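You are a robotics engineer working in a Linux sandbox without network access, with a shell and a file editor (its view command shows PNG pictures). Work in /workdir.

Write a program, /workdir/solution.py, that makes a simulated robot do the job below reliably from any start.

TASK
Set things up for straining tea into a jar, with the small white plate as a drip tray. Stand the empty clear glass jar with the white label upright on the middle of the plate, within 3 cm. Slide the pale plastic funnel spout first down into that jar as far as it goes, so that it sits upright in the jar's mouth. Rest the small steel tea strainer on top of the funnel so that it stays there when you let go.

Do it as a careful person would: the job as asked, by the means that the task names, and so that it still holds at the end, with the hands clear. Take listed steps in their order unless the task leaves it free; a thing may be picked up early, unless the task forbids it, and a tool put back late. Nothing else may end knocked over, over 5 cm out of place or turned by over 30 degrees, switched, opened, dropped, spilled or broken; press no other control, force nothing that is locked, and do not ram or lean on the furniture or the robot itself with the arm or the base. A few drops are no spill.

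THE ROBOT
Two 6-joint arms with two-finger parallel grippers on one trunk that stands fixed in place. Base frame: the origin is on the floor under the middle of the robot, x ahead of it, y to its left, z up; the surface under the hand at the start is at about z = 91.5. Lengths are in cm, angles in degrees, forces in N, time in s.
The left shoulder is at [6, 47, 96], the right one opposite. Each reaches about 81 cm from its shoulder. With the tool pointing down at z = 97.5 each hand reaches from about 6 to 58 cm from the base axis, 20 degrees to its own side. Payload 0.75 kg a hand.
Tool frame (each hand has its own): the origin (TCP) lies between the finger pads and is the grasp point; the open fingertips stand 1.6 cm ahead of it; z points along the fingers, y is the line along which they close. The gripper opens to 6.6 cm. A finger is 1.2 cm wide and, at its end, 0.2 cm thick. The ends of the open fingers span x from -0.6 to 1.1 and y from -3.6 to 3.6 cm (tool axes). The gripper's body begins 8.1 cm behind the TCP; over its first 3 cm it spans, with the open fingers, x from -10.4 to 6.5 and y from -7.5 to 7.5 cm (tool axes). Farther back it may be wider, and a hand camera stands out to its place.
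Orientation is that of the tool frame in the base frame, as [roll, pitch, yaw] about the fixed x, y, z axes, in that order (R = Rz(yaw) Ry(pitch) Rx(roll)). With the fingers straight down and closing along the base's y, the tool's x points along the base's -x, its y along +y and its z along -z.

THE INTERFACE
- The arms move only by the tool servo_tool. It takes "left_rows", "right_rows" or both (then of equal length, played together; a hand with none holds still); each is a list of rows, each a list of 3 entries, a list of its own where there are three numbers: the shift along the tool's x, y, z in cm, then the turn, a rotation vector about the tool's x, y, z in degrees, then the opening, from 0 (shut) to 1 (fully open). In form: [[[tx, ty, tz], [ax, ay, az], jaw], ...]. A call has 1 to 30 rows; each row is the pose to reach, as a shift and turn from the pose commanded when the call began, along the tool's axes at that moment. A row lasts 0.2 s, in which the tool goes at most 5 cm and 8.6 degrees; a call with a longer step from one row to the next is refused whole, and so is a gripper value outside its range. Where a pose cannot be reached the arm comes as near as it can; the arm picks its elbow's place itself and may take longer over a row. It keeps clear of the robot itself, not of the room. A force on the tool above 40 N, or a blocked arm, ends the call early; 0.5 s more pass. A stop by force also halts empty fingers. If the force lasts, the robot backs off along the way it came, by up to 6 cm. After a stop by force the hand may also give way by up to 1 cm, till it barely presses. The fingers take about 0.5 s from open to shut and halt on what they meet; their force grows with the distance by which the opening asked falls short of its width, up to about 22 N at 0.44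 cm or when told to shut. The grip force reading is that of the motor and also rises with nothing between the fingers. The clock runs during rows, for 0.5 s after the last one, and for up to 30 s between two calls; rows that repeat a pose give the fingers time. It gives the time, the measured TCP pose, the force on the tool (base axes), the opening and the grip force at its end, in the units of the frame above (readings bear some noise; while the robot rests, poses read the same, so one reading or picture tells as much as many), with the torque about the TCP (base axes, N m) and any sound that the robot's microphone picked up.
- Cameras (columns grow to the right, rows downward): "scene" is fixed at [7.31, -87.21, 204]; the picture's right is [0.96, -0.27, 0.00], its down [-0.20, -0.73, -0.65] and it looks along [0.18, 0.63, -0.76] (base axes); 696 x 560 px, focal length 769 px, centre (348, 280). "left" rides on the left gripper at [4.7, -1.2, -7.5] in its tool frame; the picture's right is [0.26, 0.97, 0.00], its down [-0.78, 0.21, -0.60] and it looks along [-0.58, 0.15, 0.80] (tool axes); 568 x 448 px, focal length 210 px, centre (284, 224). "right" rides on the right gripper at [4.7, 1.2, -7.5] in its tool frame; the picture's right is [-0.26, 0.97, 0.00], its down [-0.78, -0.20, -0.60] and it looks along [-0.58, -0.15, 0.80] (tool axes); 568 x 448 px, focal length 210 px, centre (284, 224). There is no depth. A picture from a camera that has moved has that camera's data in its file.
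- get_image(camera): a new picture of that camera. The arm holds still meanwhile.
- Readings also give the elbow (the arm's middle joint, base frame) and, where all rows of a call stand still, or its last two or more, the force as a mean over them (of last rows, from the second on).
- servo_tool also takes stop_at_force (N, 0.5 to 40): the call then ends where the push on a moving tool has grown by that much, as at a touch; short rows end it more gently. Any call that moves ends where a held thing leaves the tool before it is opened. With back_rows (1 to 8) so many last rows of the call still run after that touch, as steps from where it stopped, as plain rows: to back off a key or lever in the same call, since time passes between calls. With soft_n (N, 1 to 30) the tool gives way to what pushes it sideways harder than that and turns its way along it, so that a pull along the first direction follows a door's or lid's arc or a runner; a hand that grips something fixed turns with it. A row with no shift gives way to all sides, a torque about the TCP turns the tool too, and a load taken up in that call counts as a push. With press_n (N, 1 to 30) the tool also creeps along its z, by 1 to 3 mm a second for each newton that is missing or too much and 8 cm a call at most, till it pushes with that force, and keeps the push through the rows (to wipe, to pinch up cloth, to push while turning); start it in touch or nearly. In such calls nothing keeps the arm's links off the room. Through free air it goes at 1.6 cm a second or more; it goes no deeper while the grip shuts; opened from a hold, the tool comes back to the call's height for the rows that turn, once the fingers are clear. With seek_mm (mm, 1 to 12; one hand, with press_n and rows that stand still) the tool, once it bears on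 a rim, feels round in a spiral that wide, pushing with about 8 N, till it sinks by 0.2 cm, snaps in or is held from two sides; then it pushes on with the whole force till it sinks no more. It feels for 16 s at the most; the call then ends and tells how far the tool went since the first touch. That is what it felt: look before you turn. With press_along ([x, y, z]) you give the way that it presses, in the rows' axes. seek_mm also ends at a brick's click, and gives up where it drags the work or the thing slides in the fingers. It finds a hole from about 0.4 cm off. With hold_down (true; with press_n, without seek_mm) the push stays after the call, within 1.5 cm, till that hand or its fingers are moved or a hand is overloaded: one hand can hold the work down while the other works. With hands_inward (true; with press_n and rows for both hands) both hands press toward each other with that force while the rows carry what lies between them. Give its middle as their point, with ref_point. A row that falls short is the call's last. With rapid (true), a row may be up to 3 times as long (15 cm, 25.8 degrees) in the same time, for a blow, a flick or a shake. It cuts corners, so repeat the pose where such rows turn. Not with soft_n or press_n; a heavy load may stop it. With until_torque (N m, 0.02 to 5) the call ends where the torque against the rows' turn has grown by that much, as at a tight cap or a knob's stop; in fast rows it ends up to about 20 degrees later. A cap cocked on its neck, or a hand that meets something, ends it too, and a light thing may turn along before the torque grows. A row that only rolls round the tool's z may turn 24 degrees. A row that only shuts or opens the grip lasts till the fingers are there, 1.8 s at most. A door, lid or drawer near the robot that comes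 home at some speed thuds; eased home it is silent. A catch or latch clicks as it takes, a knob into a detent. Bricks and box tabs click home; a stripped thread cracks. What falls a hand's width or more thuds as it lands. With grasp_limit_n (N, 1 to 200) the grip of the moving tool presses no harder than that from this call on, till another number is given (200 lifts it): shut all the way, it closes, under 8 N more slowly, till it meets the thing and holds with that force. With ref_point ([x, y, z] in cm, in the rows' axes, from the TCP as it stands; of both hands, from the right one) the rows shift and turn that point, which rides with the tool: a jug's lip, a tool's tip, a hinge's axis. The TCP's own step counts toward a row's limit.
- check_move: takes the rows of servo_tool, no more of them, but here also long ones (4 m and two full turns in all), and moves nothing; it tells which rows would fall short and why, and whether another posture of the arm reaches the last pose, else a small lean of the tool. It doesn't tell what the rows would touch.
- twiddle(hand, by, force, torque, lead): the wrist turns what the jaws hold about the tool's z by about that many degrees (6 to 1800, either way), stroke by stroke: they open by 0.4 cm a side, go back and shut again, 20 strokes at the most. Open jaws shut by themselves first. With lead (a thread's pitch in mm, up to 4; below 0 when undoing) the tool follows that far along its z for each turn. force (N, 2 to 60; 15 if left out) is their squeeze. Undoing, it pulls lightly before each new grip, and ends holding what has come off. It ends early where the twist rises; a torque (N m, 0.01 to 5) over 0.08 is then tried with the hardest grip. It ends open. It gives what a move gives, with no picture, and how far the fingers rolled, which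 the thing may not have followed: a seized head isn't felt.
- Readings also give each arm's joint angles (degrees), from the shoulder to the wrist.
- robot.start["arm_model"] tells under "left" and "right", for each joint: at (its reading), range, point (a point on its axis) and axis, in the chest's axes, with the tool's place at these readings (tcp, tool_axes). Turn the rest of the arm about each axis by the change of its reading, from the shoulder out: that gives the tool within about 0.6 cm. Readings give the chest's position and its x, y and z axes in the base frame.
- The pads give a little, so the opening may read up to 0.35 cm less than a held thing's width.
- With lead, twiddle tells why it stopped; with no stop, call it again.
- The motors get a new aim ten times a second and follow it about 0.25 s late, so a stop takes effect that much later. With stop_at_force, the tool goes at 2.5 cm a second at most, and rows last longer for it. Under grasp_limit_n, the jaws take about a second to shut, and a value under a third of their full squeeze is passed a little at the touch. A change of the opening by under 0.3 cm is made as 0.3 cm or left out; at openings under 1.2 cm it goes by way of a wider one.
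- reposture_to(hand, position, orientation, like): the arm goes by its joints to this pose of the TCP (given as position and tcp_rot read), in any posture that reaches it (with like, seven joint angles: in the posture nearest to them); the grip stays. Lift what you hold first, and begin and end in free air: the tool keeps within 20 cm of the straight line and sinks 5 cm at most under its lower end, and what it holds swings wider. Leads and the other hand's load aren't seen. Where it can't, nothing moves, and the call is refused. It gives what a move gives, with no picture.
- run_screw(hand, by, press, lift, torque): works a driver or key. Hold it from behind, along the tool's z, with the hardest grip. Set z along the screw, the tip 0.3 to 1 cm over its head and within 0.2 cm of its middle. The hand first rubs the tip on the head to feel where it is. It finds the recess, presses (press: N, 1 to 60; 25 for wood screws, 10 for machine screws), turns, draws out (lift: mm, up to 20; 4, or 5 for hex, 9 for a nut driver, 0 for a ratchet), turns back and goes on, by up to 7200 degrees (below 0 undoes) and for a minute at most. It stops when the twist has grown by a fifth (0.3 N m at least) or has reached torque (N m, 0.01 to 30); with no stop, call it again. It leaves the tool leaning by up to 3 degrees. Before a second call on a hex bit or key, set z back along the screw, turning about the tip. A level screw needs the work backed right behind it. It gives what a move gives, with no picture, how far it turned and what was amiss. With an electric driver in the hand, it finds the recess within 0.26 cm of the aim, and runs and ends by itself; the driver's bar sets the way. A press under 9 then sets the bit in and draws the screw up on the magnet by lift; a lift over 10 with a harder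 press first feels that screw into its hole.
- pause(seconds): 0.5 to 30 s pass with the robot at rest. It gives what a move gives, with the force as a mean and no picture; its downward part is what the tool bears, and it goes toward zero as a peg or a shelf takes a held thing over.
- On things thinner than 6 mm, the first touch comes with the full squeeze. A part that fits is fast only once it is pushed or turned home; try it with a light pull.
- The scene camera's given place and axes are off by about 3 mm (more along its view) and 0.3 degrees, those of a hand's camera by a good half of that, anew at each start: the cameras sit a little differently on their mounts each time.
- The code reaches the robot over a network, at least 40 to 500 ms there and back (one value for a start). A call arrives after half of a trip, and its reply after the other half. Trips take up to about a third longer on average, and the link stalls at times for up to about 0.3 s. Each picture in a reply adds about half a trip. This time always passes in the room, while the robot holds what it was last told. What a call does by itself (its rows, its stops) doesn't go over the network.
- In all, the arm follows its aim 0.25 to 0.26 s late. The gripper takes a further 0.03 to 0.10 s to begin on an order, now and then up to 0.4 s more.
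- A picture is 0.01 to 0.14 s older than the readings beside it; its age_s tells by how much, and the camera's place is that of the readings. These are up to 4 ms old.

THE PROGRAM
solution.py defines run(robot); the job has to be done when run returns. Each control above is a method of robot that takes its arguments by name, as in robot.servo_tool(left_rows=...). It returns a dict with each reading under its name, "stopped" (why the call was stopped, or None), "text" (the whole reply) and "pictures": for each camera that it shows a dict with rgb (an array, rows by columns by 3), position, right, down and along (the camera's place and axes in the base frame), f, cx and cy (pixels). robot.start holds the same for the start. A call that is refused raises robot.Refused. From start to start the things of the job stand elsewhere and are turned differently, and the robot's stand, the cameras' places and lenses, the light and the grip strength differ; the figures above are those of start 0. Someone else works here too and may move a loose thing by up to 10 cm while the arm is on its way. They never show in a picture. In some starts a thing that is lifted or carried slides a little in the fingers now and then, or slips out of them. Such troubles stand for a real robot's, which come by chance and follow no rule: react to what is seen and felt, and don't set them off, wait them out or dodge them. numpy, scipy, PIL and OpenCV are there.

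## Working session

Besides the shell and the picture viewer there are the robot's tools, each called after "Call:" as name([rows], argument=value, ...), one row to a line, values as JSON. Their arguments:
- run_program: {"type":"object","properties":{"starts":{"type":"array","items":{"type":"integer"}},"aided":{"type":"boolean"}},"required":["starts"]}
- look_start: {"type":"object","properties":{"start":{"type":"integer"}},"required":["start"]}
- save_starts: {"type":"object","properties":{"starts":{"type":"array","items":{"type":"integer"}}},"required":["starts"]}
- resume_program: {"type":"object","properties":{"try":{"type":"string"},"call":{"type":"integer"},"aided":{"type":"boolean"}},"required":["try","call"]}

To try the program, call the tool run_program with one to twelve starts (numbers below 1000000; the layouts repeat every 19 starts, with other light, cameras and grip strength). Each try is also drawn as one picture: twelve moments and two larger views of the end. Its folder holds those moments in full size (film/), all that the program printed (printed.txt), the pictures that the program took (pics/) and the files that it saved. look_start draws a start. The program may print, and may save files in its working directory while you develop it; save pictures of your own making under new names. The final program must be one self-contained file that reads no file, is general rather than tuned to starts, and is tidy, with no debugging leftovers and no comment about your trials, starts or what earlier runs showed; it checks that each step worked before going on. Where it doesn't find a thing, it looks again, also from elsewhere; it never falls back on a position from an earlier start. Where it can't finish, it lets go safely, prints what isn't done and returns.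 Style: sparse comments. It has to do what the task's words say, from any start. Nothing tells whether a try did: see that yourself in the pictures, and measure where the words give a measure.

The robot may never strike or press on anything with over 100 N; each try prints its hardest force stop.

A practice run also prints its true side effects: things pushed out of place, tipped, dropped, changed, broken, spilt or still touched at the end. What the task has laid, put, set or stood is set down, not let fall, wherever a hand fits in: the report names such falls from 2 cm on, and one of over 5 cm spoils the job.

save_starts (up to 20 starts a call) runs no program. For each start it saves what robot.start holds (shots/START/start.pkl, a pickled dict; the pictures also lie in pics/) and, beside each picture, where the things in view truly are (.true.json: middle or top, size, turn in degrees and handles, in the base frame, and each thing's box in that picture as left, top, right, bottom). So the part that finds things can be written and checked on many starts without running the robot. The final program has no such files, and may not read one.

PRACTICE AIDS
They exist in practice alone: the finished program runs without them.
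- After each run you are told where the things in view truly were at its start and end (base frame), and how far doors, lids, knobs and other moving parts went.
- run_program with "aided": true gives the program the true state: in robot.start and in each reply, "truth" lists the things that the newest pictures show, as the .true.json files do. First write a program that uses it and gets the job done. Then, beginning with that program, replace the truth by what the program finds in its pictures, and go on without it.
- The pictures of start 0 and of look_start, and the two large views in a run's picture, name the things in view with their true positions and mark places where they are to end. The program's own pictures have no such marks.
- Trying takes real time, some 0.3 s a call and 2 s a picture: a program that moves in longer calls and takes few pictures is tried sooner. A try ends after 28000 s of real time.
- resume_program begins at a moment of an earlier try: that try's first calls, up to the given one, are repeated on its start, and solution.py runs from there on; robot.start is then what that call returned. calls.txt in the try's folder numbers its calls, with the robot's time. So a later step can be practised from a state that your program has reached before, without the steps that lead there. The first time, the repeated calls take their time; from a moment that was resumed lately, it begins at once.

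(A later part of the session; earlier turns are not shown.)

```bash
cd /workdir; cat src/c_view.py src/d_shape.py
```

```text
COUNTER = 91.0
# Outlines of the fingers in the left hand's picture, shut and open, for a focal length of 210 px.
FINGERS = np.array([
    [[[-99, 180], [140, 183], [205, 188], [288, 170], [252, 320], [230, 460], [-99, 460]],
     [[660, 300], [470, 256], [385, 243], [288, 177], [282, 370], [298, 460], [660, 460]]],
    [[[-99, 152], [60, 160], [130, 160], [219, 157], [125, 350], [35, 460], [-99, 460]],
     [[660, 280], [560, 274], [460, 258], [345, 189], [382, 395], [428, 460], [660, 460]]]]) - [284, 224]


class View:
    """A picture with its camera's pose."""

    def __init__(self, picture, pivot=None, change=np.zeros(6)):
        self.rgb = np.asarray(picture["rgb"])
        axes = np.array([picture["right"], picture["down"], picture["along"]]).T
        self.read = pose(picture["position"], Rotation.from_matrix(axes).as_matrix())
        self.pivot = self.read[:3, 3] if pivot is None else pivot
        self.correct(change)
        self.f, self.centre = picture["f"], np.array([picture["cx"], picture["cy"]]) - 0.5
        self.log = np.log(self.rgb.astype(np.float32) + 6)
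        self.grey = self.log.mean(axis=2)
        self.free, self.maps, self.sure = np.ones(self.grey.shape, np.float32), {}, True

    def correct(self, change):
        self.change, self.frame = change, nudged(self.read, change, self.pivot)

    def hide_fingers(self, side, opening):
        outlines = FINGERS[0] + (FINGERS[1] - FINGERS[0]) * opening / 6.6
        outlines = list((outlines * [1 if side == "left" else -1, 1] * self.f / 210 + self.centre).astype(np.int32))
        for outline in outlines:
            cv2.fillPoly(self.free, [outline], 0)
        cv2.polylines(self.free, outlines, True, 0, 14)

    def hide_balls(self, balls):
        depths = (balls[:, :3] - self.frame[:3, 3]) @ self.frame[:3, 2]
        for pixel, radius, depth in zip(self.pixels(balls[:, :3]), balls[:, 3], depths):
            if depth > 2 * radius:
                cv2.circle(self.free, (int(pixel[0]), int(pixel[1])), int(radius * self.f / depth), 0, -1)

    def pixels(self, points):
        local = (points - self.frame[:3, 3]) @ self.frame[:3, :3]
        return local[..., :2] / np.maximum(local[..., 2:], 0.05) * self.f + self.centre

    def ground(self, pixels, change):
        """Where the pixels would lie on the counter with this correction of the pose."""
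        frame = nudged(self.read, change, self.pivot)
        rays = np.c_[(pixels - self.centre) / self.f, np.ones(len(pixels))] @ frame[:3, :3].T
        return frame[:3, 3] + rays * (frame[2, 3] - COUNTER) / np.maximum(-rays[:, 2:], 0.05)

    def edges(self, colour, level):
        """Per pixel: the doubled direction of any edge, and the direction in which the colour grows."""
        if (colour, level) not in self.maps:
            self.maps = dict(list(self.maps.items())[-2:])
            sigma = 0.7 * 2 ** (level / 2)
            gx, gy = slopes(self.log, 0.8)
            lines = np.dstack([(gx * gx - gy * gy).mean(axis=2), (2 * gx * gy).mean(axis=2)])
            lines *= (self.free / ((gx * gx + gy * gy).mean(axis=2) + 0.02 ** 2))[..., None]
            steps = np.dstack(slopes(self.log @ np.float32(colour), 1.0)) * self.free[..., None]
            steps = blur(steps / np.sqrt(1 + (steps ** 2).sum(axis=2, keepdims=True)), sigma) * 2.5 * np.hypot(sigma, 1)
            steps /= np.sqrt(0.5 + (steps ** 2).sum(axis=2, keepdims=True))
            self.maps[colour, level] = np.dstack([blur(lines, sigma) * (1 + (sigma / 1.6) ** 2) ** 0.4, steps, self.free]).astype(np.float32)
        return self.maps[colour, level]

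    def plan(self, image, corner, size, step, height=COUNTER):
        """The image as seen from straight above on a level plane: columns along x, rows along y."""
        rot, place = self.frame[:3, :3], self.frame[:3, 3]
        grid = np.array([[step, 0, corner[0]], [0, step, corner[1]], [0, 0, height]]) - np.outer(place, UP)
        lens = np.array([[self.f, 0, self.centre[0]], [0, self.f, self.centre[1]], [0, 0, 1]])
        warp = lens @ rot.T @ grid
        out = cv2.warpPerspective(image, warp, size, flags=cv2.INTER_LINEAR | cv2.WARP_INVERSE_MAP)
        out[np.add.outer(np.arange(size[1]) * warp[2, 1], np.arange(size[0]) * warp[2, 0]) + warp[2, 2] < 1] = 0
        return out


def blur(image, sigma):
    return cv2.GaussianBlur(image, (0, 0), sigma)


def slopes(image, sigma):
    soft = blur(image, sigma)
    return cv2.Scharr(soft, -1, 1, 0) / 32, cv2.Scharr(soft, -1, 0, 1) / 32


MAP_CORNER, MAP_STEP, MAP_SIZE = np.array([10.0, -60.0]), 0.16, (440, 780)


def grain(view):
    """The fine pattern of the counter from above, and where it was seen."""
    fine = view.plan(view.grey, MAP_CORNER - MAP_STEP / 4, tuple(2 * n for n in MAP_SIZE), MAP_STEP / 2)
    flat = cv2.resize(fine, MAP_SIZE, interpolation=cv2.INTER_AREA)
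    detail = blur(flat, 0.9) - blur(flat, 3.5)
    return detail / np.sqrt(blur(detail ** 2, 5) + 2e-5), view.plan(view.free, MAP_CORNER, MAP_SIZE, MAP_STEP) > 0.99


def match_grain(view, reference, reach, half=14, least=0.4):
    """Pairs of a pixel in the view and the point of the counter that it shows."""
    pattern, seen = grain(view)
    seen = cv2.erode(seen.astype(np.uint8), np.ones((2 * half + 1, 2 * half + 1), np.uint8))
    edge, pairs = half + reach, []
    for row in range(edge, MAP_SIZE[1] - edge, 12):
        for col in range(edge, MAP_SIZE[0] - edge, 12):
            point = np.r_[MAP_CORNER + MAP_STEP * np.array([col, row]), COUNTER]
            ray = view.frame[:3, 3] - point
            if not seen[row, col] or ray @ ray / ray[2] > 110:
                continue
            fit = cv2.matchTemplate(reference[row - edge:row + edge + 1, col - edge:col + edge + 1],
                                    pattern[row - half:row + half + 1, col - half:col + half + 1], cv2.TM_CCOEFF_NORMED)
            _, top, _, (i, j) = cv2.minMaxLoc(fit)
            if top < least or min(i, j) == 0 or max(i, j) == 2 * reach:
                continue
            sides = np.array([[fit[j, i - 1], fit[j, i + 1]], [fit[j - 1, i], fit[j + 1, i]]])
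            bow = 2 * top - sides.sum(axis=1)
            if bow.min() > 0.02:
                offset = np.array([i, j]) - reach + (sides[:, 1] - sides[:, 0]) / (2 * bow)
                pairs.append(np.r_[point, point + np.r_[offset * MAP_STEP, 0]])
    pairs = np.array(pairs).reshape(-1, 6)
    return view.pixels(pairs[:, :3]), pairs[:, 3:]


def nudged(frame, change, about):
    """The frame turned about a point by change[:3] and shifted by change[3:]."""
    rot = turn(change[:3])
    return pose(about + rot @ (frame[:3, 3] - about) + change[3:], rot @ frame[:3, :3])


def locate_camera(view, reference, doubt):
    """Corrects a hand view's pose by the counter's pattern. Gives the number of matches that agree."""
    prior = view.change
    for reach, slack in ((34, 0.6), (8, 0.3), (4, 0.2)):
        pixels, points = match_grain(view, reference, reach)
        if len(points) < 6:
            return 0

        def misses(change):
            return (view.ground(pixels, change) - points)[:, :2]

        now = misses(prior)
        slope = np.stack([(misses(prior + d) - now) / 0.01 for d in np.eye(6) * 0.01], axis=2)
        picks = np.random.default_rng(0).integers(len(points), size=(300, 3))
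        rows = slope[picks].reshape(-1, 6, 6) / (slack / 3)
        normal = rows.transpose(0, 2, 1) @ rows + np.diag(doubt ** -2)
        steps = np.linalg.solve(normal, -rows.transpose(0, 2, 1) @ now[picks].reshape(-1, 6, 1) / (slack / 3))[..., 0]
        gaps = np.linalg.norm(now + np.einsum("nij,kj->kni", slope, steps), axis=2)
        best = np.argmax(np.clip(1 - (gaps / slack) ** 2, 0, 1).sum(axis=1) - 0.1 * ((steps / doubt) ** 2).sum(axis=1))
        good = gaps[best] < slack
        view.correct(least_squares(lambda c: np.r_[misses(c)[good].ravel() / slack, (c - prior) / doubt],
                                   prior + steps[best], loss="soft_l1", f_scale=0.7).x)
    return int(good.sum())


def rounded(angle, power):
    """Points of a unit circle (power 2) or rounded square, and their outward normals."""
    way = np.stack([np.cos(angle), np.sin(angle)], axis=-1)
    normal = np.sign(way) * np.abs(way) ** (power - 1)
    return way / ((np.abs(way) ** power).sum(axis=-1, keepdims=True)) ** (1 / power), normal / np.linalg.norm(normal, axis=-1, keepdims=True)


class Shape:
    """What a thing shows in a picture: the outline and creases of a turned body, and wires.

    The profile lists radius, height and the strength of the crease there, from the foot up.
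    The colour weighs the logarithms of red, green and blue so that the thing stands out by about 1.
    """

    def __init__(self, profile, colour, chance, power=2.0, wires=(), spacing=0.9, clear=False, length=0, core=None):
        profile = np.array(profile, float)
        self.colour, self.chance, self.power, self.clear = colour, chance, float(power), clear
        self.core = core
        self.middle = UP * np.average(profile[:, 1], weights=profile[:, 0] ** 4)
        runs = np.diff(np.vstack([[0, profile[0, 1]], profile[:, :2], [0, profile[-1, 1]]]), axis=0)
        rings, sides = [], []
        for (radius, z, crease), below, above in zip(profile, runs, runs[1:]):
            count = int(2 * np.pi * radius / spacing)
            for point, out in zip(*rounded((np.arange(count) + z) * 2 * np.pi / max(count, 1), power)):
                rings.append([*point * radius, z, -out[1], out[0], 0, *out * below[1], -below[0], *out * above[1], -above[0], crease])
        for start, run in zip(profile[:-1, :2], runs[1:-1]):
            count = int(np.linalg.norm(run) / spacing + 0.5)
            sides += [[*(start + run * (k + 0.5) / count), run[0] / run[1], side] for k in range(count) for side in (1, -1)]
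        for wire in wires:
            for start, run in zip(wire, np.diff(wire, axis=0)):
                count = int(np.linalg.norm(run) / spacing) + 1
                rings += [[*(start + run * (k + 0.5) / count), *run, 0, 0, 0, 0, 0, 0, -1] for k in range(count)]
        self.ends = np.array([[0, 0, profile[0, 1], 1], [-length, 0, profile[-1, 1], 1]])
        self.rings, self.sides = np.float32(rings), np.float32(sides).reshape(-1, 4)

    def gap(self, frames, other):
        """How far the thing's two ends lie apart between poses."""
        return np.linalg.norm((frames - other)[..., :3, :] @ self.ends.T, axis=-2).max(axis=-1)

    def curves(self, eyes, stride=1):
        """For each place of the eye: points, tangents, their weights as lines, and as borders of the colour."""
        rings, sides = self.rings[::stride], self.sides[::stride]
        points, crease = rings[:, :3], rings[:, 12]
        below, above = (np.float32(eyes @ n.T > (n * points).sum(axis=1)) for n in (rings[:, 6:9], rings[:, 9:12]))
        line = np.maximum(np.abs(above - below), np.abs(crease) * (self.clear | (crease < 0) | (above + below > 0)))
        radius, z, slope, side = sides.T
        grazing = (radius + slope * (eyes[:, 2:] - z)) / np.hypot(eyes[:, :1], eyes[:, 1:2])
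        angle = np.arctan2(eyes[:, 1:2], eyes[:, :1]) + side * np.arccos(np.clip(grazing, -1, 1))
        across = rounded(angle, self.power / (self.power - 1))[0]
        across = np.sign(across) * np.abs(across) ** (1 / (self.power - 1))
        ones, there = np.ones_like(angle), np.float32(np.abs(grazing) < 1)
        fixed = np.broadcast_to(rings[:, :6], (len(eyes), len(rings), 6))
        moving = np.dstack([across * radius[:, None], z * ones, across * slope[:, None], ones])
        both = np.concatenate([fixed, moving], axis=1)
        return both[..., :3], both[..., 3:], np.hstack([line, there]), np.hstack([above - below, there * side])

    def support(self, view, frames, sigma, stride=1):
        """How well the view bears out each pose: 0 for chance, about 1 for a clear and whole outline."""
        local = np.float32(inverse(view.frame) @ frames)
        back, origin = local[:, :3, :3].transpose(0, 2, 1), local[:, :3, 3]
        points, tangents, line, border = self.curves(-(back @ origin[..., None])[..., 0], stride)
        x, y, z = np.moveaxis(points @ back + origin[:, None], 2, 0)
        tx, ty, tz = np.moveaxis(tangents @ back, 2, 0)
        nx, ny = ty * z - y * tz, x * tz - tx * z
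        size = np.hypot(nx, ny) + 1e-6
        nx, ny = nx / size, ny / size
        scale = np.float32(view.f) / np.maximum(z, 1e-3)
        distance = np.median(np.linalg.norm(self.middle @ back + origin, axis=1))
        level = int(np.clip(np.round(2 * np.log2(sigma * view.f / distance / 0.7)), 0, 8))
        u, v = np.float32(view.centre)[:, None, None] + [x * scale, y * scale]
        seen = cv2.remap(view.edges(self.colour, level), u, v, cv2.INTER_LINEAR) * (z > 1)[..., None]
        lines = line * (seen[..., 0] * (nx * nx - ny * ny) + seen[..., 1] * 2 * nx * ny)
        borders = border * (seen[..., 2] * nx + seen[..., 3] * ny)
        return (lines + borders - self.chance * line * seen[..., 4]).sum(axis=1) / (line.sum(axis=1) + 1e-6)

    def score(self, views, frames, sigma, stride=1):
        parts = np.array_split(frames, len(frames) // 1000 + 1)
        return np.concatenate([sum(self.support(view, part, sigma, stride) for view in views) for part in parts])


def mirrored(wire):
    wire = np.array(wire, float)
    return np.vstack([wire, wire[::-1][1:] * [1, -1, 1]])


PLATE = Shape([(9.95, 2.05, -1)], (0.5, 0.5, 0.5), 0.45, spacing=0.7)
JAR = Shape([(3.9, 0, 0.2), (4.15, 0.45, 0), (4.1, 8.9, 0.5), (3.7, 10.1, 0), (3.45, 11.45, 0.7)], (-7.0, 10.0, -7.0), 0.35, power=3.3, clear=True,
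            wires=[np.c_[3.17 * rounded(np.linspace(0, 2 * np.pi, 17), 3.3)[0], np.full(17, 10.6)]], spacing=1.0)
FUNNEL = Shape([(0.35, -13.6, 0), (0.85, -7, 0), (4.7, -0.75, 0), (4.78, 0, -1)], (-6.0, 0.0, 6.0), 0.45, spacing=0.6)
STRAINER = Shape([(1.5, -3.55, 0), (2.75, -2.2, 0), (3.35, 0, -1)], (0.0, 0.0, 0.0), 0.3, spacing=0.5, length=14, core=Shape([(3.35, 0, -1)], (0.0, 0.0, 0.0), 0.3, spacing=0.3),
                 wires=[mirrored([(-3.2, 0.95, -0.1), (-5, 0.62, -0.1), (-13.4, 0.8, -0.1), (-14, 0.55, -0.1), (-14.1, 0, -0.1)]),
                        mirrored([(3.25, 0.8, -0.1), (4.5, 0.6, -0.1), (4.75, 0, -0.1)])])


def spread(frames, changes, about):
    """Poses turned about a point of the thing by changes[:, :3] and shifted by changes[:, 3:]."""
    rots = Rotation.from_rotvec(changes[:, :3], degrees=True).as_matrix()
    out = np.array(np.broadcast_to(frames, (len(changes), 4, 4)))
    pivot = out[:, :3, :3] @ about + out[:, :3, 3]
    out[:, :3, :3] = rots @ out[:, :3, :3]
    out[:, :3, 3] = pivot + changes[:, 3:] - out[:, :3, :3] @ about
    return out


def refine(shape, views, frame, freedom, sigmas=(0.4, 0.25, 0.15, 0.08, 0.04), about=None, hold=0.0, count=240):
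    """Best pose near the given one. Freedom gives the likely size of each turn and shift."""
    about = shape.middle if about is None else np.array(about, float)
    rng, freedom = np.random.default_rng(0), np.array(freedom, float)
    mean, cover = np.zeros(6), np.eye(6)
    for sigma in np.repeat(sigmas, 3):
        tries = rng.multivariate_normal(mean, cover, count) * (freedom > 0)
        scores = shape.score(views, spread(frame, tries * freedom, about), sigma) - hold * (tries ** 2).sum(axis=1)
        best = tries[np.argsort(-scores)[:count // 10]]
        cover = 0.25 * cover + 0.9 * (best - mean).T @ (best - mean) / len(best)
        mean = best.mean(axis=0)
    found = spread(frame, mean[None] * freedom, about)
    return found[0], shape.score(views, found, 0.1)[0]


def scatter(rest, headings, near, reach):
    """The resting pose all over the counter within reach of a place, turned to each heading."""
    places = np.mgrid[22:62:0.7, -42:48:0.7].reshape(2, -1).T
    places = places[np.linalg.norm(places - near[:2], axis=1) < reach]
    frames = np.tile([pose(rot=turn(UP * angle)) @ rest for angle in headings], (len(places), 1, 1, 1))
    frames[:, :, :2, 3] += places[:, None]
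    return frames.reshape(-1, 4, 4)


def peaks(shape, views, frames, freedom, count=5):
    """The few most likely poses near any of the given ones, with their scores."""
    rng = np.random.default_rng(0)
    frames = np.repeat(frames[np.argsort(-(shape.core or shape).score(views, frames, 0.3, 3))[:300]], 16, axis=0)
    changes = rng.normal(size=(len(frames), 6)) * freedom
    if shape.core:
        frames, changes = np.tile(frames, (4, 1, 1)), np.tile(changes, (4, 1))
        changes[:, 2] = rng.uniform(-25, 25, len(frames))
    tries = spread(frames, changes, shape.middle)
    frames, found = tries[np.argsort(-shape.score(views, tries, 0.2, 2))], []
    while len(frames) and len(found) < count:
        found.append(refine(shape, views, frames[0], freedom, sigmas=(0.2, 0.1, 0.05), count=150))
        frames = frames[shape.gap(frames, frames[0]) > 2]
    return found
```

```bash
cd /workdir; cat src/e_things.py
```

```text
PLATE_FLOOR, JAR_HEIGHT, FUNNEL_SEAT, STRAINER_PITCH = 0.6, 11.4, 3.4, -14.5


class Thing:
    """One of the job's things, with its pose as last seen.

    Drums (x, low z, high z, radius) enclose it. Rests are the ways it can lie on the counter, the usual one first,
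    each with the headings that look different. Grips give a cost and the tool's pose in the thing's frame.
    Ways give a cost and the poses that lead to its place on the top of another thing.
    """

    symmetry, doubt = 3, (0, 0, 0, 0.35, 0.35, 0.1)

    def __init__(self):
        self.pose, self.home, self.lost, self.laid = None, None, False, 0

    @property
    def askew(self):
        """Degrees by which it leans from its usual rest."""
        return 0 if self.pose is None else np.linalg.norm(swing(self.pose[2, :3], self.rests[0][0][2, :3]))

    @property
    def freedom(self):
        return np.maximum(self.doubt, (2, 2, 2, 0, 0, 0.25)) if self.askew > 6 else np.array(self.doubt)

    def found(self, frame):
        """Of the poses that look alike, keeps the one that is turned least."""
        if self.pose is None:
            self.pose = self.home = frame
        twins = [frame @ pose(rot=turn(UP * angle)) for angle in range(0, 360, self.symmetry)]
        self.pose, self.lost = max(twins, key=lambda one: (one * self.pose)[:3, :3].sum()), False

    def way_out(self, grip):
        """In the tool's axes: towards the thing's top, in the plane of the fingers."""
        return unit(grip[2, :3] * [1, 0, 1])

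    def over(self, grip, by):
        return self.pose @ grip @ pose(by * self.way_out(grip))

    def room(self, balls):
        local = apply(inverse(self.pose), balls[:, :3])
        x, low, high, radius = np.array(self.drums, float).T[:, :, None]
        out = np.array([np.hypot(local[:, 0] - x, local[:, 1]) - radius, np.maximum(low - local[:, 2], local[:, 2] - high)])
        return (np.linalg.norm(np.maximum(out, 0), axis=0) + np.minimum(out.max(axis=0), 0) - balls[:, 3]).min()

    def balls(self, frame):
        points = apply(frame, self.shape.rings[::2, :3])
        return np.c_[points, np.zeros(len(points))]


class Plate(Thing):
    name, shape, drums = "plate", PLATE, [(0, 0, 2, 10)]
    rests = [(pose(UP * COUNTER), [0])]

    @property
    def top(self):
        return apply(self.pose, PLATE_FLOOR * UP)


class Tumbler(Thing):
    drums = [(0, 0, 9.2, 4)]


class Jar(Thing):
    name, shape, drums = "jar", JAR, [(0, 0, JAR_HEIGHT, 4.7)]
    rests = [(pose(UP * COUNTER), (0, 30, 60)), (pose(UP * (COUNTER + 4.15), turn([0, 90, 0])), range(0, 360, 20))]
    symmetry, doubt = 90, (0, 0, 10, 0.35, 0.35, 0.15)
    jaw, widths = 0.42, (0.15, 1.2)

    @property
    def lift(self):
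        return 3.1 + self.askew / 12

    @property
    def top(self):
        return apply(self.pose, JAR_HEIGHT * UP)

    def grips(self):
        """The neck's wall between the fingers, which point outward as the shoulder below it does."""
        for wall, side, lean in product(range(0, 360, 90), (90, -90), (10, 20, 30, 40, 48, 56)):
            place = 3.4 * heading(wall) + 11.1 * UP - 0.3 * np.sin(np.radians(lean)) * heading(wall + side)
            yield 0.03 * lean + 0.4 * (side < 0), pose(place, turn(15 * heading(wall - 90)) @ tool_rot(wall + side, lean))

    def ways(self, top, arm):
        """It may touch down a little short and aslant, which needs less reach."""
        away = bearing(top - arm.shoulder)
        for yaw, ease in product(range(0, 360, 10), (0, 1)):
            rot = turn(heading(away - 90) * 4 * ease) @ turn(UP * yaw)
            yield 1.6 * ease, [pose(top + UP * z - 0.5 * ease * heading(away), rot) for z in (2.5, -0.3)]


class Funnel(Thing):
    name, shape, drums = "funnel", FUNNEL, [(0, -3, 0, 4.8), (0, -6, -3, 3), (0, -13.6, -6, 1.2)]
    rests = [(pose(UP * (COUNTER + 14.8)), [0]), (pose(UP * (COUNTER + 4.55), turn([0, 71.6, 0])), range(0, 360, 20))]
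    doubt, jaw, widths, lift = (2, 2, 0, 0.35, 0.35, 0.15), 0.5, (0.12, 1.3), 10

    @property
    def top(self):
        """The middle of the rim, if it stood upright where it is seated."""
        return apply(self.pose, -FUNNEL_SEAT * UP) + FUNNEL_SEAT * UP

    def grips(self):
        """The rim between the fingers, which point inward as the cone does."""
        for towards, side, lean in product(range(0, 360, 20), (-90, 90), (10, 20, 30) if self.askew < 30 else range(-45, 50, 15)):
            rot = tool_rot(towards, 20, side) @ turn([0, -lean, 0])
            yield 0.05 * abs(lean) + 0.1 * (side > 0), pose(-4.55 * heading(towards) - 0.45 * UP, rot)

    def ways(self, top, arm):
        """The spout may enter aslant, which needs less reach."""
        axis = heading(bearing(top - arm.shoulder) - 90)
        for yaw, slant in product(range(0, 360, 15), (0, 10, 20, 30)):
            stages = ((slant, 15.4), (slant * 0.7, 10), (0, 5.6), (0, FUNNEL_SEAT))
            yield 0.02 * slant, [pose(top, turn(axis * angle)) @ pose(UP * z, turn(UP * yaw)) for angle, z in stages]


class Strainer(Thing):
    name, shape = "strainer", STRAINER
    drums = [(0, -3.6, 0.2, 3.5)] + [(x, -0.3, 0.2, 1.5) for x in (4, -5, -7.5, -10, -12.8)]
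    rests = [(pose(UP * (COUNTER + z), turn(angles)), range(0, 360, 45)) for z, angles in ((3.7, [0, STRAINER_PITCH, 0]), (0.1, [180, 0, 0]))]
    symmetry, doubt = 360, (0, 0, 3, 0.35, 0.35, 0.1)
    jaw, widths, lift = 0.7, (1.0, 2.2), 4

    def grips(self):
        """Across the handle. Upside down it lies flat, and only the very fingertips get at it."""
        for lean in (10, 20, 30, 40, 50):
            if self.askew < 90:
                yield 0.02 * lean, pose([-7, 0, 0.5], tool_rot(0, lean + STRAINER_PITCH))
            else:
                yield 0.04 * abs(lean - 40), backed(pose([-7, 0, 0], tool_rot(0, 180 - lean, 180)), 1.5)

    def way_out(self, grip):
        return -UP

    def ways(self, top, arm):
        """Level, the basket inside the funnel, the hook and the handle across its rim."""
        for yaw, slant in product(range(0, 360, 10), (0, 10, 20)):
            stages = ((0.3, 5.2, 2 - slant), (0.6, 1.6, 2 - slant / 4), (1, 0.1, 2))
            yield 0.02 * slant, [pose(top + UP * z + forward * heading(yaw), turn(UP * yaw) @ turn([0, pitch, 0]))
                                 for forward, z, pitch in stages]

    def ways_down(self, grip, spots):
        """The tool's poses that lay it right way up. If it has swung in the fingers, the counter turns it back."""
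        lean = np.degrees(np.arctan2(grip[0, 2], -grip[2, 2]))
        excess = max(wrap(lean - 100) + 100 - STRAINER_PITCH - 30, 0)
        droop = min(max(excess / 2, excess - 35), 85)
        hinge = apply(grip, 0.5 * UP)
        for spot, turned in product(spots, (0, 20, -20, 180, 160, 200)):
            yaw = bearing(spot[:3, 0]) + turned
            hook, tools = apply(spot, [-4.7, 0, 0]) + 9.3 * heading(yaw), []
            for done in np.linspace(0, 1, 8):
                frame = pose(hook, turn(UP * yaw) @ turn([0, STRAINER_PITCH + droop * (1 - done), 0])) @ pose([-4.75, 0, 0])
                frame = shifted(frame, UP * (COUNTER - self.balls(frame)[:, 2].min()))
                tools.append(frame @ pose(hinge, turn([0, excess * done, 0])) @ pose(-hinge) @ grip)
            yield frame, tools
```

```bash
cd /workdir; cat src/f_job.py
```

```text
class Mishap(Exception):
    """A step went wrong and may be tried again."""


class Hold:
    """A thing in a hand. The grip is the tool's pose in the thing's frame."""

    def __init__(self, arm, thing):
        self.arm, self.thing, self.origin, self.lift = arm, thing, thing.pose, thing.lift
        self.note()

    def note(self):
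        self.grip = inverse(self.thing.pose) @ self.arm.tool

    def carry(self):
        self.thing.pose = self.arm.tool @ inverse(self.grip)

    @property
    def firm(self):
        return self.arm.opening > self.thing.widths[0]


class Eyes:
    """Takes pictures, all in the scene camera's frame, and finds things in them."""

    def __init__(self, robot, arms, plate):
        self.robot, self.arms, self.plate = robot, arms, plate
        self.reference = grain(self.scene())[0]

    def scene(self):
        view = View(self.robot.get_image(camera="scene")["pictures"]["scene"])
        for arm in self.arms:
            view.hide_balls(arm.bulk())
        return view

    def hand(self, arm):
        view = View(self.robot.get_image(camera=arm.side)["pictures"][arm.side], arm.read[:3, 3], arm.error)
        view.hide_fingers(arm.side, arm.opening)
        view.sure = locate_camera(view, self.reference, arm.doubt) >= 16
        if view.sure:
            arm.error, arm.checked = view.change, arm.read
        view.correct(arm.error)
        return view

    def hover(self, thing, frames, rest):
        """How far the thing would float over the counter or the plate, for each pose."""
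        marks = np.c_[thing.shape.rings[::3, :3], np.ones(len(thing.shape.rings[::3]))].T
        x, y, z = np.moveaxis(frames[:, :3] @ marks, 1, 0)
        if thing is not self.plate and self.plate.pose is not None:
            z = z - np.interp(np.hypot(x - self.plate.pose[0, 3], y - self.plate.pose[1, 3]), (6, 10, 10.1), (PLATE_FLOOR, 2, 0))
        return z.min(axis=1) - (rest[2] @ marks).min()

    def search(self, thing, views, reach, least=0.4):
        """Looks for the thing within reach of where it was. True if one place stands out."""
        fallen = thing is not self.plate and (thing.lost or thing.askew > 6)
        near, found = np.array([40, 0]) if thing.pose is None else thing.pose[:2, 3], []
        for rest, headings in thing.rests if fallen else thing.rests[:1]:
            frames = scatter(rest, headings, near, reach)
            frames[:, 2, 3] -= np.concatenate([self.hover(thing, part, rest) for part in np.array_split(frames, 40)])
            for frame, score in peaks(thing.shape, views, frames, (7, 7, 10, 0.5, 0.5, 0.5) if fallen else thing.doubt):
                oddness = [abs(self.hover(thing, frame[None], rest)[0]) / 0.6, np.linalg.norm(swing(frame[2, :3], rest[2, :3])) / 18]
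                found.append((frame, score / (1 + (np.maximum(oddness, 1) ** 2 - 1).sum() / 3)))
        if thing.pose is not None:
            freedom = (10, 10, 10, 1, 1, 1) if thing.lost else np.maximum(thing.freedom, (2, 2, 0, 0, 0, 0.3))
            frame, score = refine(thing.shape, views, thing.pose, freedom, hold=0.005)
            found.append((frame, score * (1 if thing.lost else 1.15)))
        best, score = max(found, key=lambda one: one[1])
        middle = np.r_[thing.shape.middle, 1]
        rival = max([other for frame, other in found if np.linalg.norm((frame - best) @ middle) > 5], default=0)
        if score < least or score < 1.3 * rival:
            return False
        thing.found(best)
        return True

    def follow(self, thing, views, freedom, least):
        """Corrects the thing's pose by a little. False if the views do not show it there."""
        frame, score = refine(thing.shape, views, thing.pose, freedom, hold=0.004)
        if score >= least:
            thing.pose = frame
        return score >= least

    def in_hand(self, hold, views, freedom):
        """Finds how a held thing lies, which may have slid or swung between the fingers."""
        hold.carry()
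        thing, about, rng = hold.thing, hold.grip[:3, 3], np.random.default_rng(0)
        frame, score = refine(thing.shape, views, thing.pose, freedom, about=about, hold=0.004)
        swings = np.c_[rng.uniform(-180, 180, (3000, 1)) * hold.arm.tool[:3, 1], rng.normal(0, 0.4, (3000, 3))]
        tries = spread(thing.pose, swings, about)
        start = tries[np.argmax(thing.shape.score(views, tries, 0.2, 2))]
        swung, better = refine(thing.shape, views, start, (6, 6, 6, 0.5, 0.5, 0.5), about=about, hold=0.004)
        if better > max(1.2 * score + 0.08, 0.18):
            frame, score = swung, better
        if score > 0.1:
            thing.pose = frame
            hold.note()
        return score > 0.1


class Job:
    def __init__(self, robot):
        self.robot = robot
        self.arms = self.left, self.right = Arm(robot, "left"), Arm(robot, "right")
        self.things = self.plate, self.jar, self.funnel, self.strainer = Plate(), Jar(), Funnel(), Strainer()
        self.tumbler, self.back = Tumbler(), 52.0
        self.hold, self.eyes, self.tried, self.way_out = None, None, [], -UP

    def other(self, arm):
        return self.left if arm is self.right else self.right

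    def room(self, balls, but=None):
        """Clearance from the counter, the things, and whatever stands behind them."""
        x, _, z, radius = balls.T
        gaps = [(z - radius - COUNTER).min(), (np.maximum(self.back - x, z - COUNTER - 22) - radius).min()]
        known = [thing for thing in (*self.things, self.tumbler) if thing is not but and thing.pose is not None]
        return min(gaps + [thing.room(balls) for thing in known])

    def move(self, arm, *goals, **options):
        done = arm.go(*goals, **options)
        if self.hold:
            self.hold.arm.sense(arm.reply)
            self.hold.carry()
            if not self.hold.firm:
                raise Mishap(f"the {self.hold.thing.name} slipped")
        if arm.reply["stopped"]:
            raise Mishap(arm.reply["stopped"].split(";")[0])
        if not done and np.linalg.norm((arm.tool - goals[-1])[:3, 3]) > 1.5:
            raise Mishap(f"the {arm.side} arm fell short")

    def travel(self, arm, goal, speed=3.5, within=None):
        """Goes to the goal by the lowest path that is clear and within reach."""
        def room(tool):
            if self.hold and self.hold.arm is arm:
                return self.room(np.vstack([arm.balls(tool), self.hold.thing.balls(tool @ inverse(self.hold.grip))]), self.hold.thing)
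            return self.room(arm.balls(tool))

        def raised(tool, level):
            tool = shifted(tool, UP * max(level - tool[2, 3], 0))
            for _ in range(8):
                if arm.slack(tool) < 0.5 and np.linalg.norm(arm.to_wrist(tool)) > 40:
                    tool = shifted(tool, -heading(bearing(arm.to_wrist(tool))))
            return tool

        def merit(route):
            path = [tool for start, end in zip([arm.tool] + route, route) for tool in arm.between(start, end, 2)]
            return min(min(map(room, path)) - needed, 2 * min(map(arm.slack, path)), 0)

        if not within and alike(arm.tool, goal, 1.5):
            return
        needed = min(2.5, room(arm.tool) - 0.3, room(goal) - 0.3)
        top = max(arm.tool[2, 3], goal[2, 3])
        routes = [[goal]] + [[raised(arm.tool, top + extra), raised(goal, top + extra), goal] for extra in (0, 3, 6, 10, 14)]
        self.move(arm, *max(routes, key=merit), speed=speed, within=within)

    def park(self, arm):
        side = np.sign(arm.shoulder[1])
        self.travel(arm, pose([18, 60 * side, 110], tool_rot(50 * side)), speed=4.5)

    def watch(self, arm, place, around=0, lean=5, far=19):
        """Points the open hand, and so its camera, at a place."""
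        def merit(option):
            cost, tool = option
            return min(arm.slack(tool), 1) + min(self.room(arm.balls(tool)), 3) - cost

        towards = bearing(place - arm.shoulder) + around
        options = [(0.02 * more + 0.01 * back, backed(pose(place, tool_rot(towards, lean + more)), far + back))
                   for more, back in product(range(0, 50, 5), (0, 4, 8, 14))]
        self.travel(arm, max(options, key=merit)[1])

    def watch_stack(self, arm, height=7):
        self.watch(arm, np.r_[self.plate.pose[:2, 3], COUNTER + height], lean=47 - height, far=22)

    def survey(self, things):
        """Looks over the whole counter with all cameras, and again from elsewhere for what is missing."""
        for around, far in ((15, 19), (-20, 26)):
            views, middle = [], np.array([36, 0, COUNTER + 6]) if self.plate.pose is None else apply(self.plate.pose, [0, 0, 6])
            for arm in self.arms:
                self.park(self.other(arm))
                side = np.sign(arm.shoulder[1])
                for x, y in ((-7, 29), (-2, 18), (-5, 6)):
                    self.watch(arm, middle + [x, y * side, 0], around * side, 10, far)
                    views.append(self.eyes.hand(arm))
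            self.park(self.right)
            views = [view for view in views if view.sure] + [self.eyes.scene()]
            things = [thing for thing in things if not self.eyes.search(thing, views, 99)]
            if not things:
                return
        raise Mishap(f"the {things[0].name} is nowhere to be seen")

    def find(self, thing):
        """Looks for the thing near where it was, then everywhere."""
        place, views = apply(thing.pose, thing.shape.middle), []
        if thing.lost:
            place[2] = COUNTER + 5
        arm = min(self.arms, key=lambda arm: np.linalg.norm(place - arm.shoulder))
        self.park(self.other(arm))
        for around in (-30, 25):
            self.watch(arm, place, around)
            views.append(self.eyes.hand(arm))
            if (len(views) > 1 or not thing.lost) and self.eyes.search(thing, views + [self.eyes.scene()], 16, least=0.5):
                return
        thing.lost = True
        self.survey([thing])

    def best_way(self, arm, thing, target, grip, start):
        """The merit and the poses of the best way to the thing's place, for a hand that starts at this pose."""
        def merit(cost, poses):
            turning = np.linalg.norm(turn_of(poses[0][:3, :3] @ grip[:3, :3] @ start[:3, :3].T))
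            return min(2, *(arm.slack(frame @ grip) for frame in poses)) - cost - 0.005 * turning

        options = [(merit(cost, poses), poses) for cost, poses in thing.ways(target.top, arm)
                   if arm.slack(poses[-1] @ grip) > -0.5 and (poses[-1] @ grip)[2, 2] < -0.4]
        return max(options, key=lambda option: option[0], default=(-9, None))

    def best_grip(self, thing, target):
        """The arm and the grip that serve both to take the thing and to put it in its place."""
        options = []
        for arm, (cost, grip) in product(self.arms, thing.grips()):
            tool, arm.jaw = thing.pose @ grip, thing.jaw
            near = thing.over(grip, 4)
            slack = min(*map(arm.slack, (tool, near, shifted(tool, UP * thing.lift))), 2)
            room = min(self.room(arm.balls(each)[2:], thing) for each in (tool, near))
            arm.jaw = 1
            if slack > 0 and room > 0:
                options.append((slack + min(room, 2) - cost - 0.5 * sum(alike(tool, old, 1) for old in self.tried), arm, grip))
        best = -np.inf, None, None
        for merit, arm, grip in sorted(options, key=lambda option: -option[0]):
            if merit + 2 > best[0]:
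                onward, way = self.best_way(arm, thing, target, grip, thing.pose @ grip)
                if (way or thing is self.strainer) and merit + onward > best[0]:
                    best = merit + onward, arm, grip
        if best[1] is None:
            raise Mishap(f"the {thing.name} is out of reach")
        return best[1:]

    def confirm(self, arm, thing):
        """Checks from close by that the thing is still there, and makes its pose fit this hand's view."""
        was, view = thing.pose, self.eyes.hand(arm)
        self.eyes.search(thing, [view, self.eyes.scene()], 12, least=0.25)
        if thing.shape.gap(thing.pose, was) > 1.5 or not self.eyes.follow(thing, [view], thing.freedom, 0.08):
            raise Mishap(f"the {thing.name} is not where it was")

    def take(self, thing, target):
        arm, grip = self.best_grip(thing, target)
        self.tried.append(thing.pose @ grip)
        self.park(self.other(arm))
        self.travel(arm, arm.short_of(thing.over(grip, 4), 5))
        self.confirm(arm, thing)
        arm.jaw, self.way_out = thing.jaw, thing.way_out(grip)
        for _ in range(3):
            self.move(arm, thing.over(grip, 4.2), speed=2, within=0.3)
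            self.confirm(arm, thing)
            if np.linalg.norm((arm.tool - thing.over(grip, 4.2))[:3, 3]) < 0.8:
                break
        goal = thing.pose @ grip
        self.move(arm, thing.over(grip, 3.2), goal, speed=1, touching=True)
        if np.linalg.norm((arm.tool - goal)[:3, 3]) > 1.2:
            raise Mishap(f"the fingers met the {thing.name} too soon")
        arm.base = arm.read
        self.move(arm, goal, speed=1, within=0.25)
        arm.grip(0)
        if not thing.widths[0] < arm.opening < thing.widths[1]:
            raise Mishap(f"the fingers missed the {thing.name}")
        self.hold = Hold(arm, thing)
        self.move(arm, shifted(arm.tool, UP * self.hold.lift), speed=1.2, within=0.6)
        self.eyes.in_hand(self.hold, [self.eyes.hand(arm)], (5, 5, 5, 0.3, 0.3, 0.3))

    def check_both(self, target):
        """Looks at the held thing and at its target with all cameras."""
        hold = self.hold
        own = self.eyes.hand(hold.arm)
        seen = self.eyes.in_hand(hold, [own], (5, 5, 5, 0.3, 0.3, 0.3))
        views = [view for view in (own, self.eyes.hand(self.other(hold.arm)), self.eyes.scene()) if view.sure]
        if not self.eyes.in_hand(hold, views, np.multiply((2, 2, 2, 0.5, 0.5, 0.3), 1 if own.sure else 1.6)) and not seen:
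            raise Mishap(f"the {hold.thing.name} cannot be made out in the fingers")
        if not self.eyes.follow(target, views, target.freedom, 0.25) and not self.eyes.search(target, views, 14):
            raise Mishap(f"the {target.name} is not where it was")

    def way_to(self, target):
        hold = self.hold
        way = self.best_way(hold.arm, hold.thing, target, hold.grip, hold.arm.tool)[1]
        if way is None:
            raise Mishap(f"the {hold.thing.name} needs a new grip")
        return way

    def put(self, target):
        """Takes the held thing to its place on the target, checking at each stage, and lets go."""
        hold, arm = self.hold, self.hold.arm
        self.way_to(target)
        self.watch_stack(self.other(arm), 12 if target is self.funnel else 7)
        for _ in range(4):
            was, goal = target.pose, self.way_to(target)[0]
            self.travel(arm, goal @ hold.grip, speed=1.3, within=0.3)
            self.check_both(target)
            if apart(target.pose, was) < 1.5 and hold.thing.shape.gap(hold.thing.pose, goal) < 2:
                break
        else:
            raise Mishap(f"the {hold.thing.name} does not come over the {target.name}")
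        way = self.way_to(target)
        if len(way) > 2:
            self.move(arm, *(frame @ hold.grip for frame in way[:-1]), speed=0.9, within=0.25)
            was = target.top
            self.check_both(target)
            if hold.thing.shape.gap(hold.thing.pose, way[-2]) > 3:
                raise Mishap(f"the {hold.thing.name} has shifted in the fingers")
            way = [shifted(frame, target.top - was) for frame in way]
        self.move(arm, way[-2] @ hold.grip, way[-1] @ hold.grip, speed=0.5, touching=True)
        if hold.thing is not self.jar and (arm.tool - way[-1] @ hold.grip)[2, 3] > 0.2:
            arm.base = arm.read
            self.move(arm, way[-1] @ hold.grip, speed=0.5)
        hold.thing.laid += 1
        self.release(arm)

    def release(self, arm):
        arm.grip(self.hold.thing.jaw if self.hold else max(arm.jaw, 0.5))
        self.hold = None
        arm.go(arm.short_of(arm.tool @ pose(4.5 * self.way_out), 1), speed=1.2)
        arm.jaw = 1

    def put_back(self, hold):
        """Sets the held thing down where it came from."""
        def merit(option):
            frame, tools = option
            room = self.room(hold.thing.balls(shifted(frame, UP * 1.5)), hold.thing)
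            return min(1, *map(arm.slack, tools)) + min(room, 1) - 0.02 * apart(frame, hold.thing.home)

        arm, tools, lift = hold.arm, [hold.origin @ hold.grip], hold.lift
        if hold.thing is self.strainer:
            tools, lift = max(hold.thing.ways_down(hold.grip, (hold.thing.home, hold.origin)), key=merit)[1], 2
        self.travel(arm, shifted(tools[0], UP * lift), speed=1.3, within=0.3)
        self.move(arm, *tools, speed=0.6, touching=True)

    def let_go(self):
        """Frees the fingers without dropping anything."""
        if self.hold:
            if self.hold.firm:
                with suppress(Mishap):
                    self.put_back(self.hold)
            self.hold.thing.lost = True
        for arm in self.arms:
            if arm.jaw < 1:
                self.release(arm)

    def steps(self):
        """Each a thing, what it goes on, whether it is there, and the words for it if not."""
        def on(thing, target, off, height, margin):
            known = all(each.pose is not None and not each.lost for each in (thing, target))
            return known and apart(thing.pose, target.pose) < off and abs((thing.pose - target.pose)[2, 3] - height) < margin

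        standing = on(self.jar, self.plate, 2.4, PLATE_FLOOR, 1.5) and tilt(self.jar.pose) < 9
        seated = on(self.funnel, self.jar, 1.5, JAR_HEIGHT + FUNNEL_SEAT, 1.2)
        resting = on(self.strainer, self.funnel, 2.5, 0, 2) and tilt(self.strainer.pose) < 25
        straight = seated and tilt(self.funnel.pose) < np.clip(3 + 1.5 * (self.funnel.laid + self.strainer.laid), 6, 10)
        return [(self.jar, self.plate, standing, "the jar does not stand on the middle of the plate"),
                (self.funnel, self.jar, straight or seated and resting, "the funnel does not sit upright in the jar"),
                (self.strainer, self.funnel, resting and straight, "the strainer does not rest on the upright funnel")]

    def progress(self):
        """The number of steps that are done, in their order."""
        return [*(done for _, _, done, _ in self.steps()), False].index(False)

    def review(self):
        """Looks at the stack from both sides, and elsewhere for what is missing from it."""
        for arm in self.arms:
            self.watch_stack(arm)
        views = [view for view in (*map(self.eyes.hand, self.arms), self.eyes.scene()) if view.sure]
        stack = self.things[:self.progress() + 1]
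        for thing in stack:
            thing.lost = not self.eyes.follow(thing, views, np.maximum(thing.doubt, (3, 3, 0, 0.4, 0.4, 0.3)), 0.25)
        for thing in stack:
            if thing.lost:
                self.find(thing)

    def advance(self):
        """Does the first step that is not done."""
        step = self.progress()
        thing, target, _, _ = self.steps()[step]
        if target.lost:
            self.find(target)
        self.find(thing)
        if self.progress() == step:
            if any(done for _, _, done, _ in self.steps()[step + 1:]):
                raise Mishap(f"the {thing.name} cannot be moved under its load")
            self.take(thing, target)
            self.put(target)

    def work(self):
        for arm in self.arms:
            self.park(arm)
        self.eyes = Eyes(self.robot, self.arms, self.plate)
        self.eyes.search(self.plate, [self.eyes.scene()], 99, least=0.25)
        self.survey(self.things)
        self.tumbler.pose = pose(np.r_[self.funnel.pose[:2, 3], COUNTER])
        self.back = max(thing.pose[0, 3] for thing in self.things) + 11
        troubles = []
        for _ in range(14):
            try:
                if self.progress():
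                    self.review()
                if self.progress() == 3:
                    return
                self.advance()
            except Mishap as mishap:
                troubles.append(str(mishap))
                if troubles[-4:] == troubles[-1:] * 4:
                    raise
                print(f"Trying again: {mishap}.")
                self.let_go()


def run(robot):
    job = Job(robot)
    try:
        job.work()
    except (Mishap, robot.Refused) as trouble:
        print(f"Stopping: {trouble}.")
    with suppress(Mishap, robot.Refused):
        job.let_go()
        for arm in job.arms:
            job.park(arm)
    for _, _, done, words in job.steps():
        if not done:
            print(f"Not done: {words}.")
```

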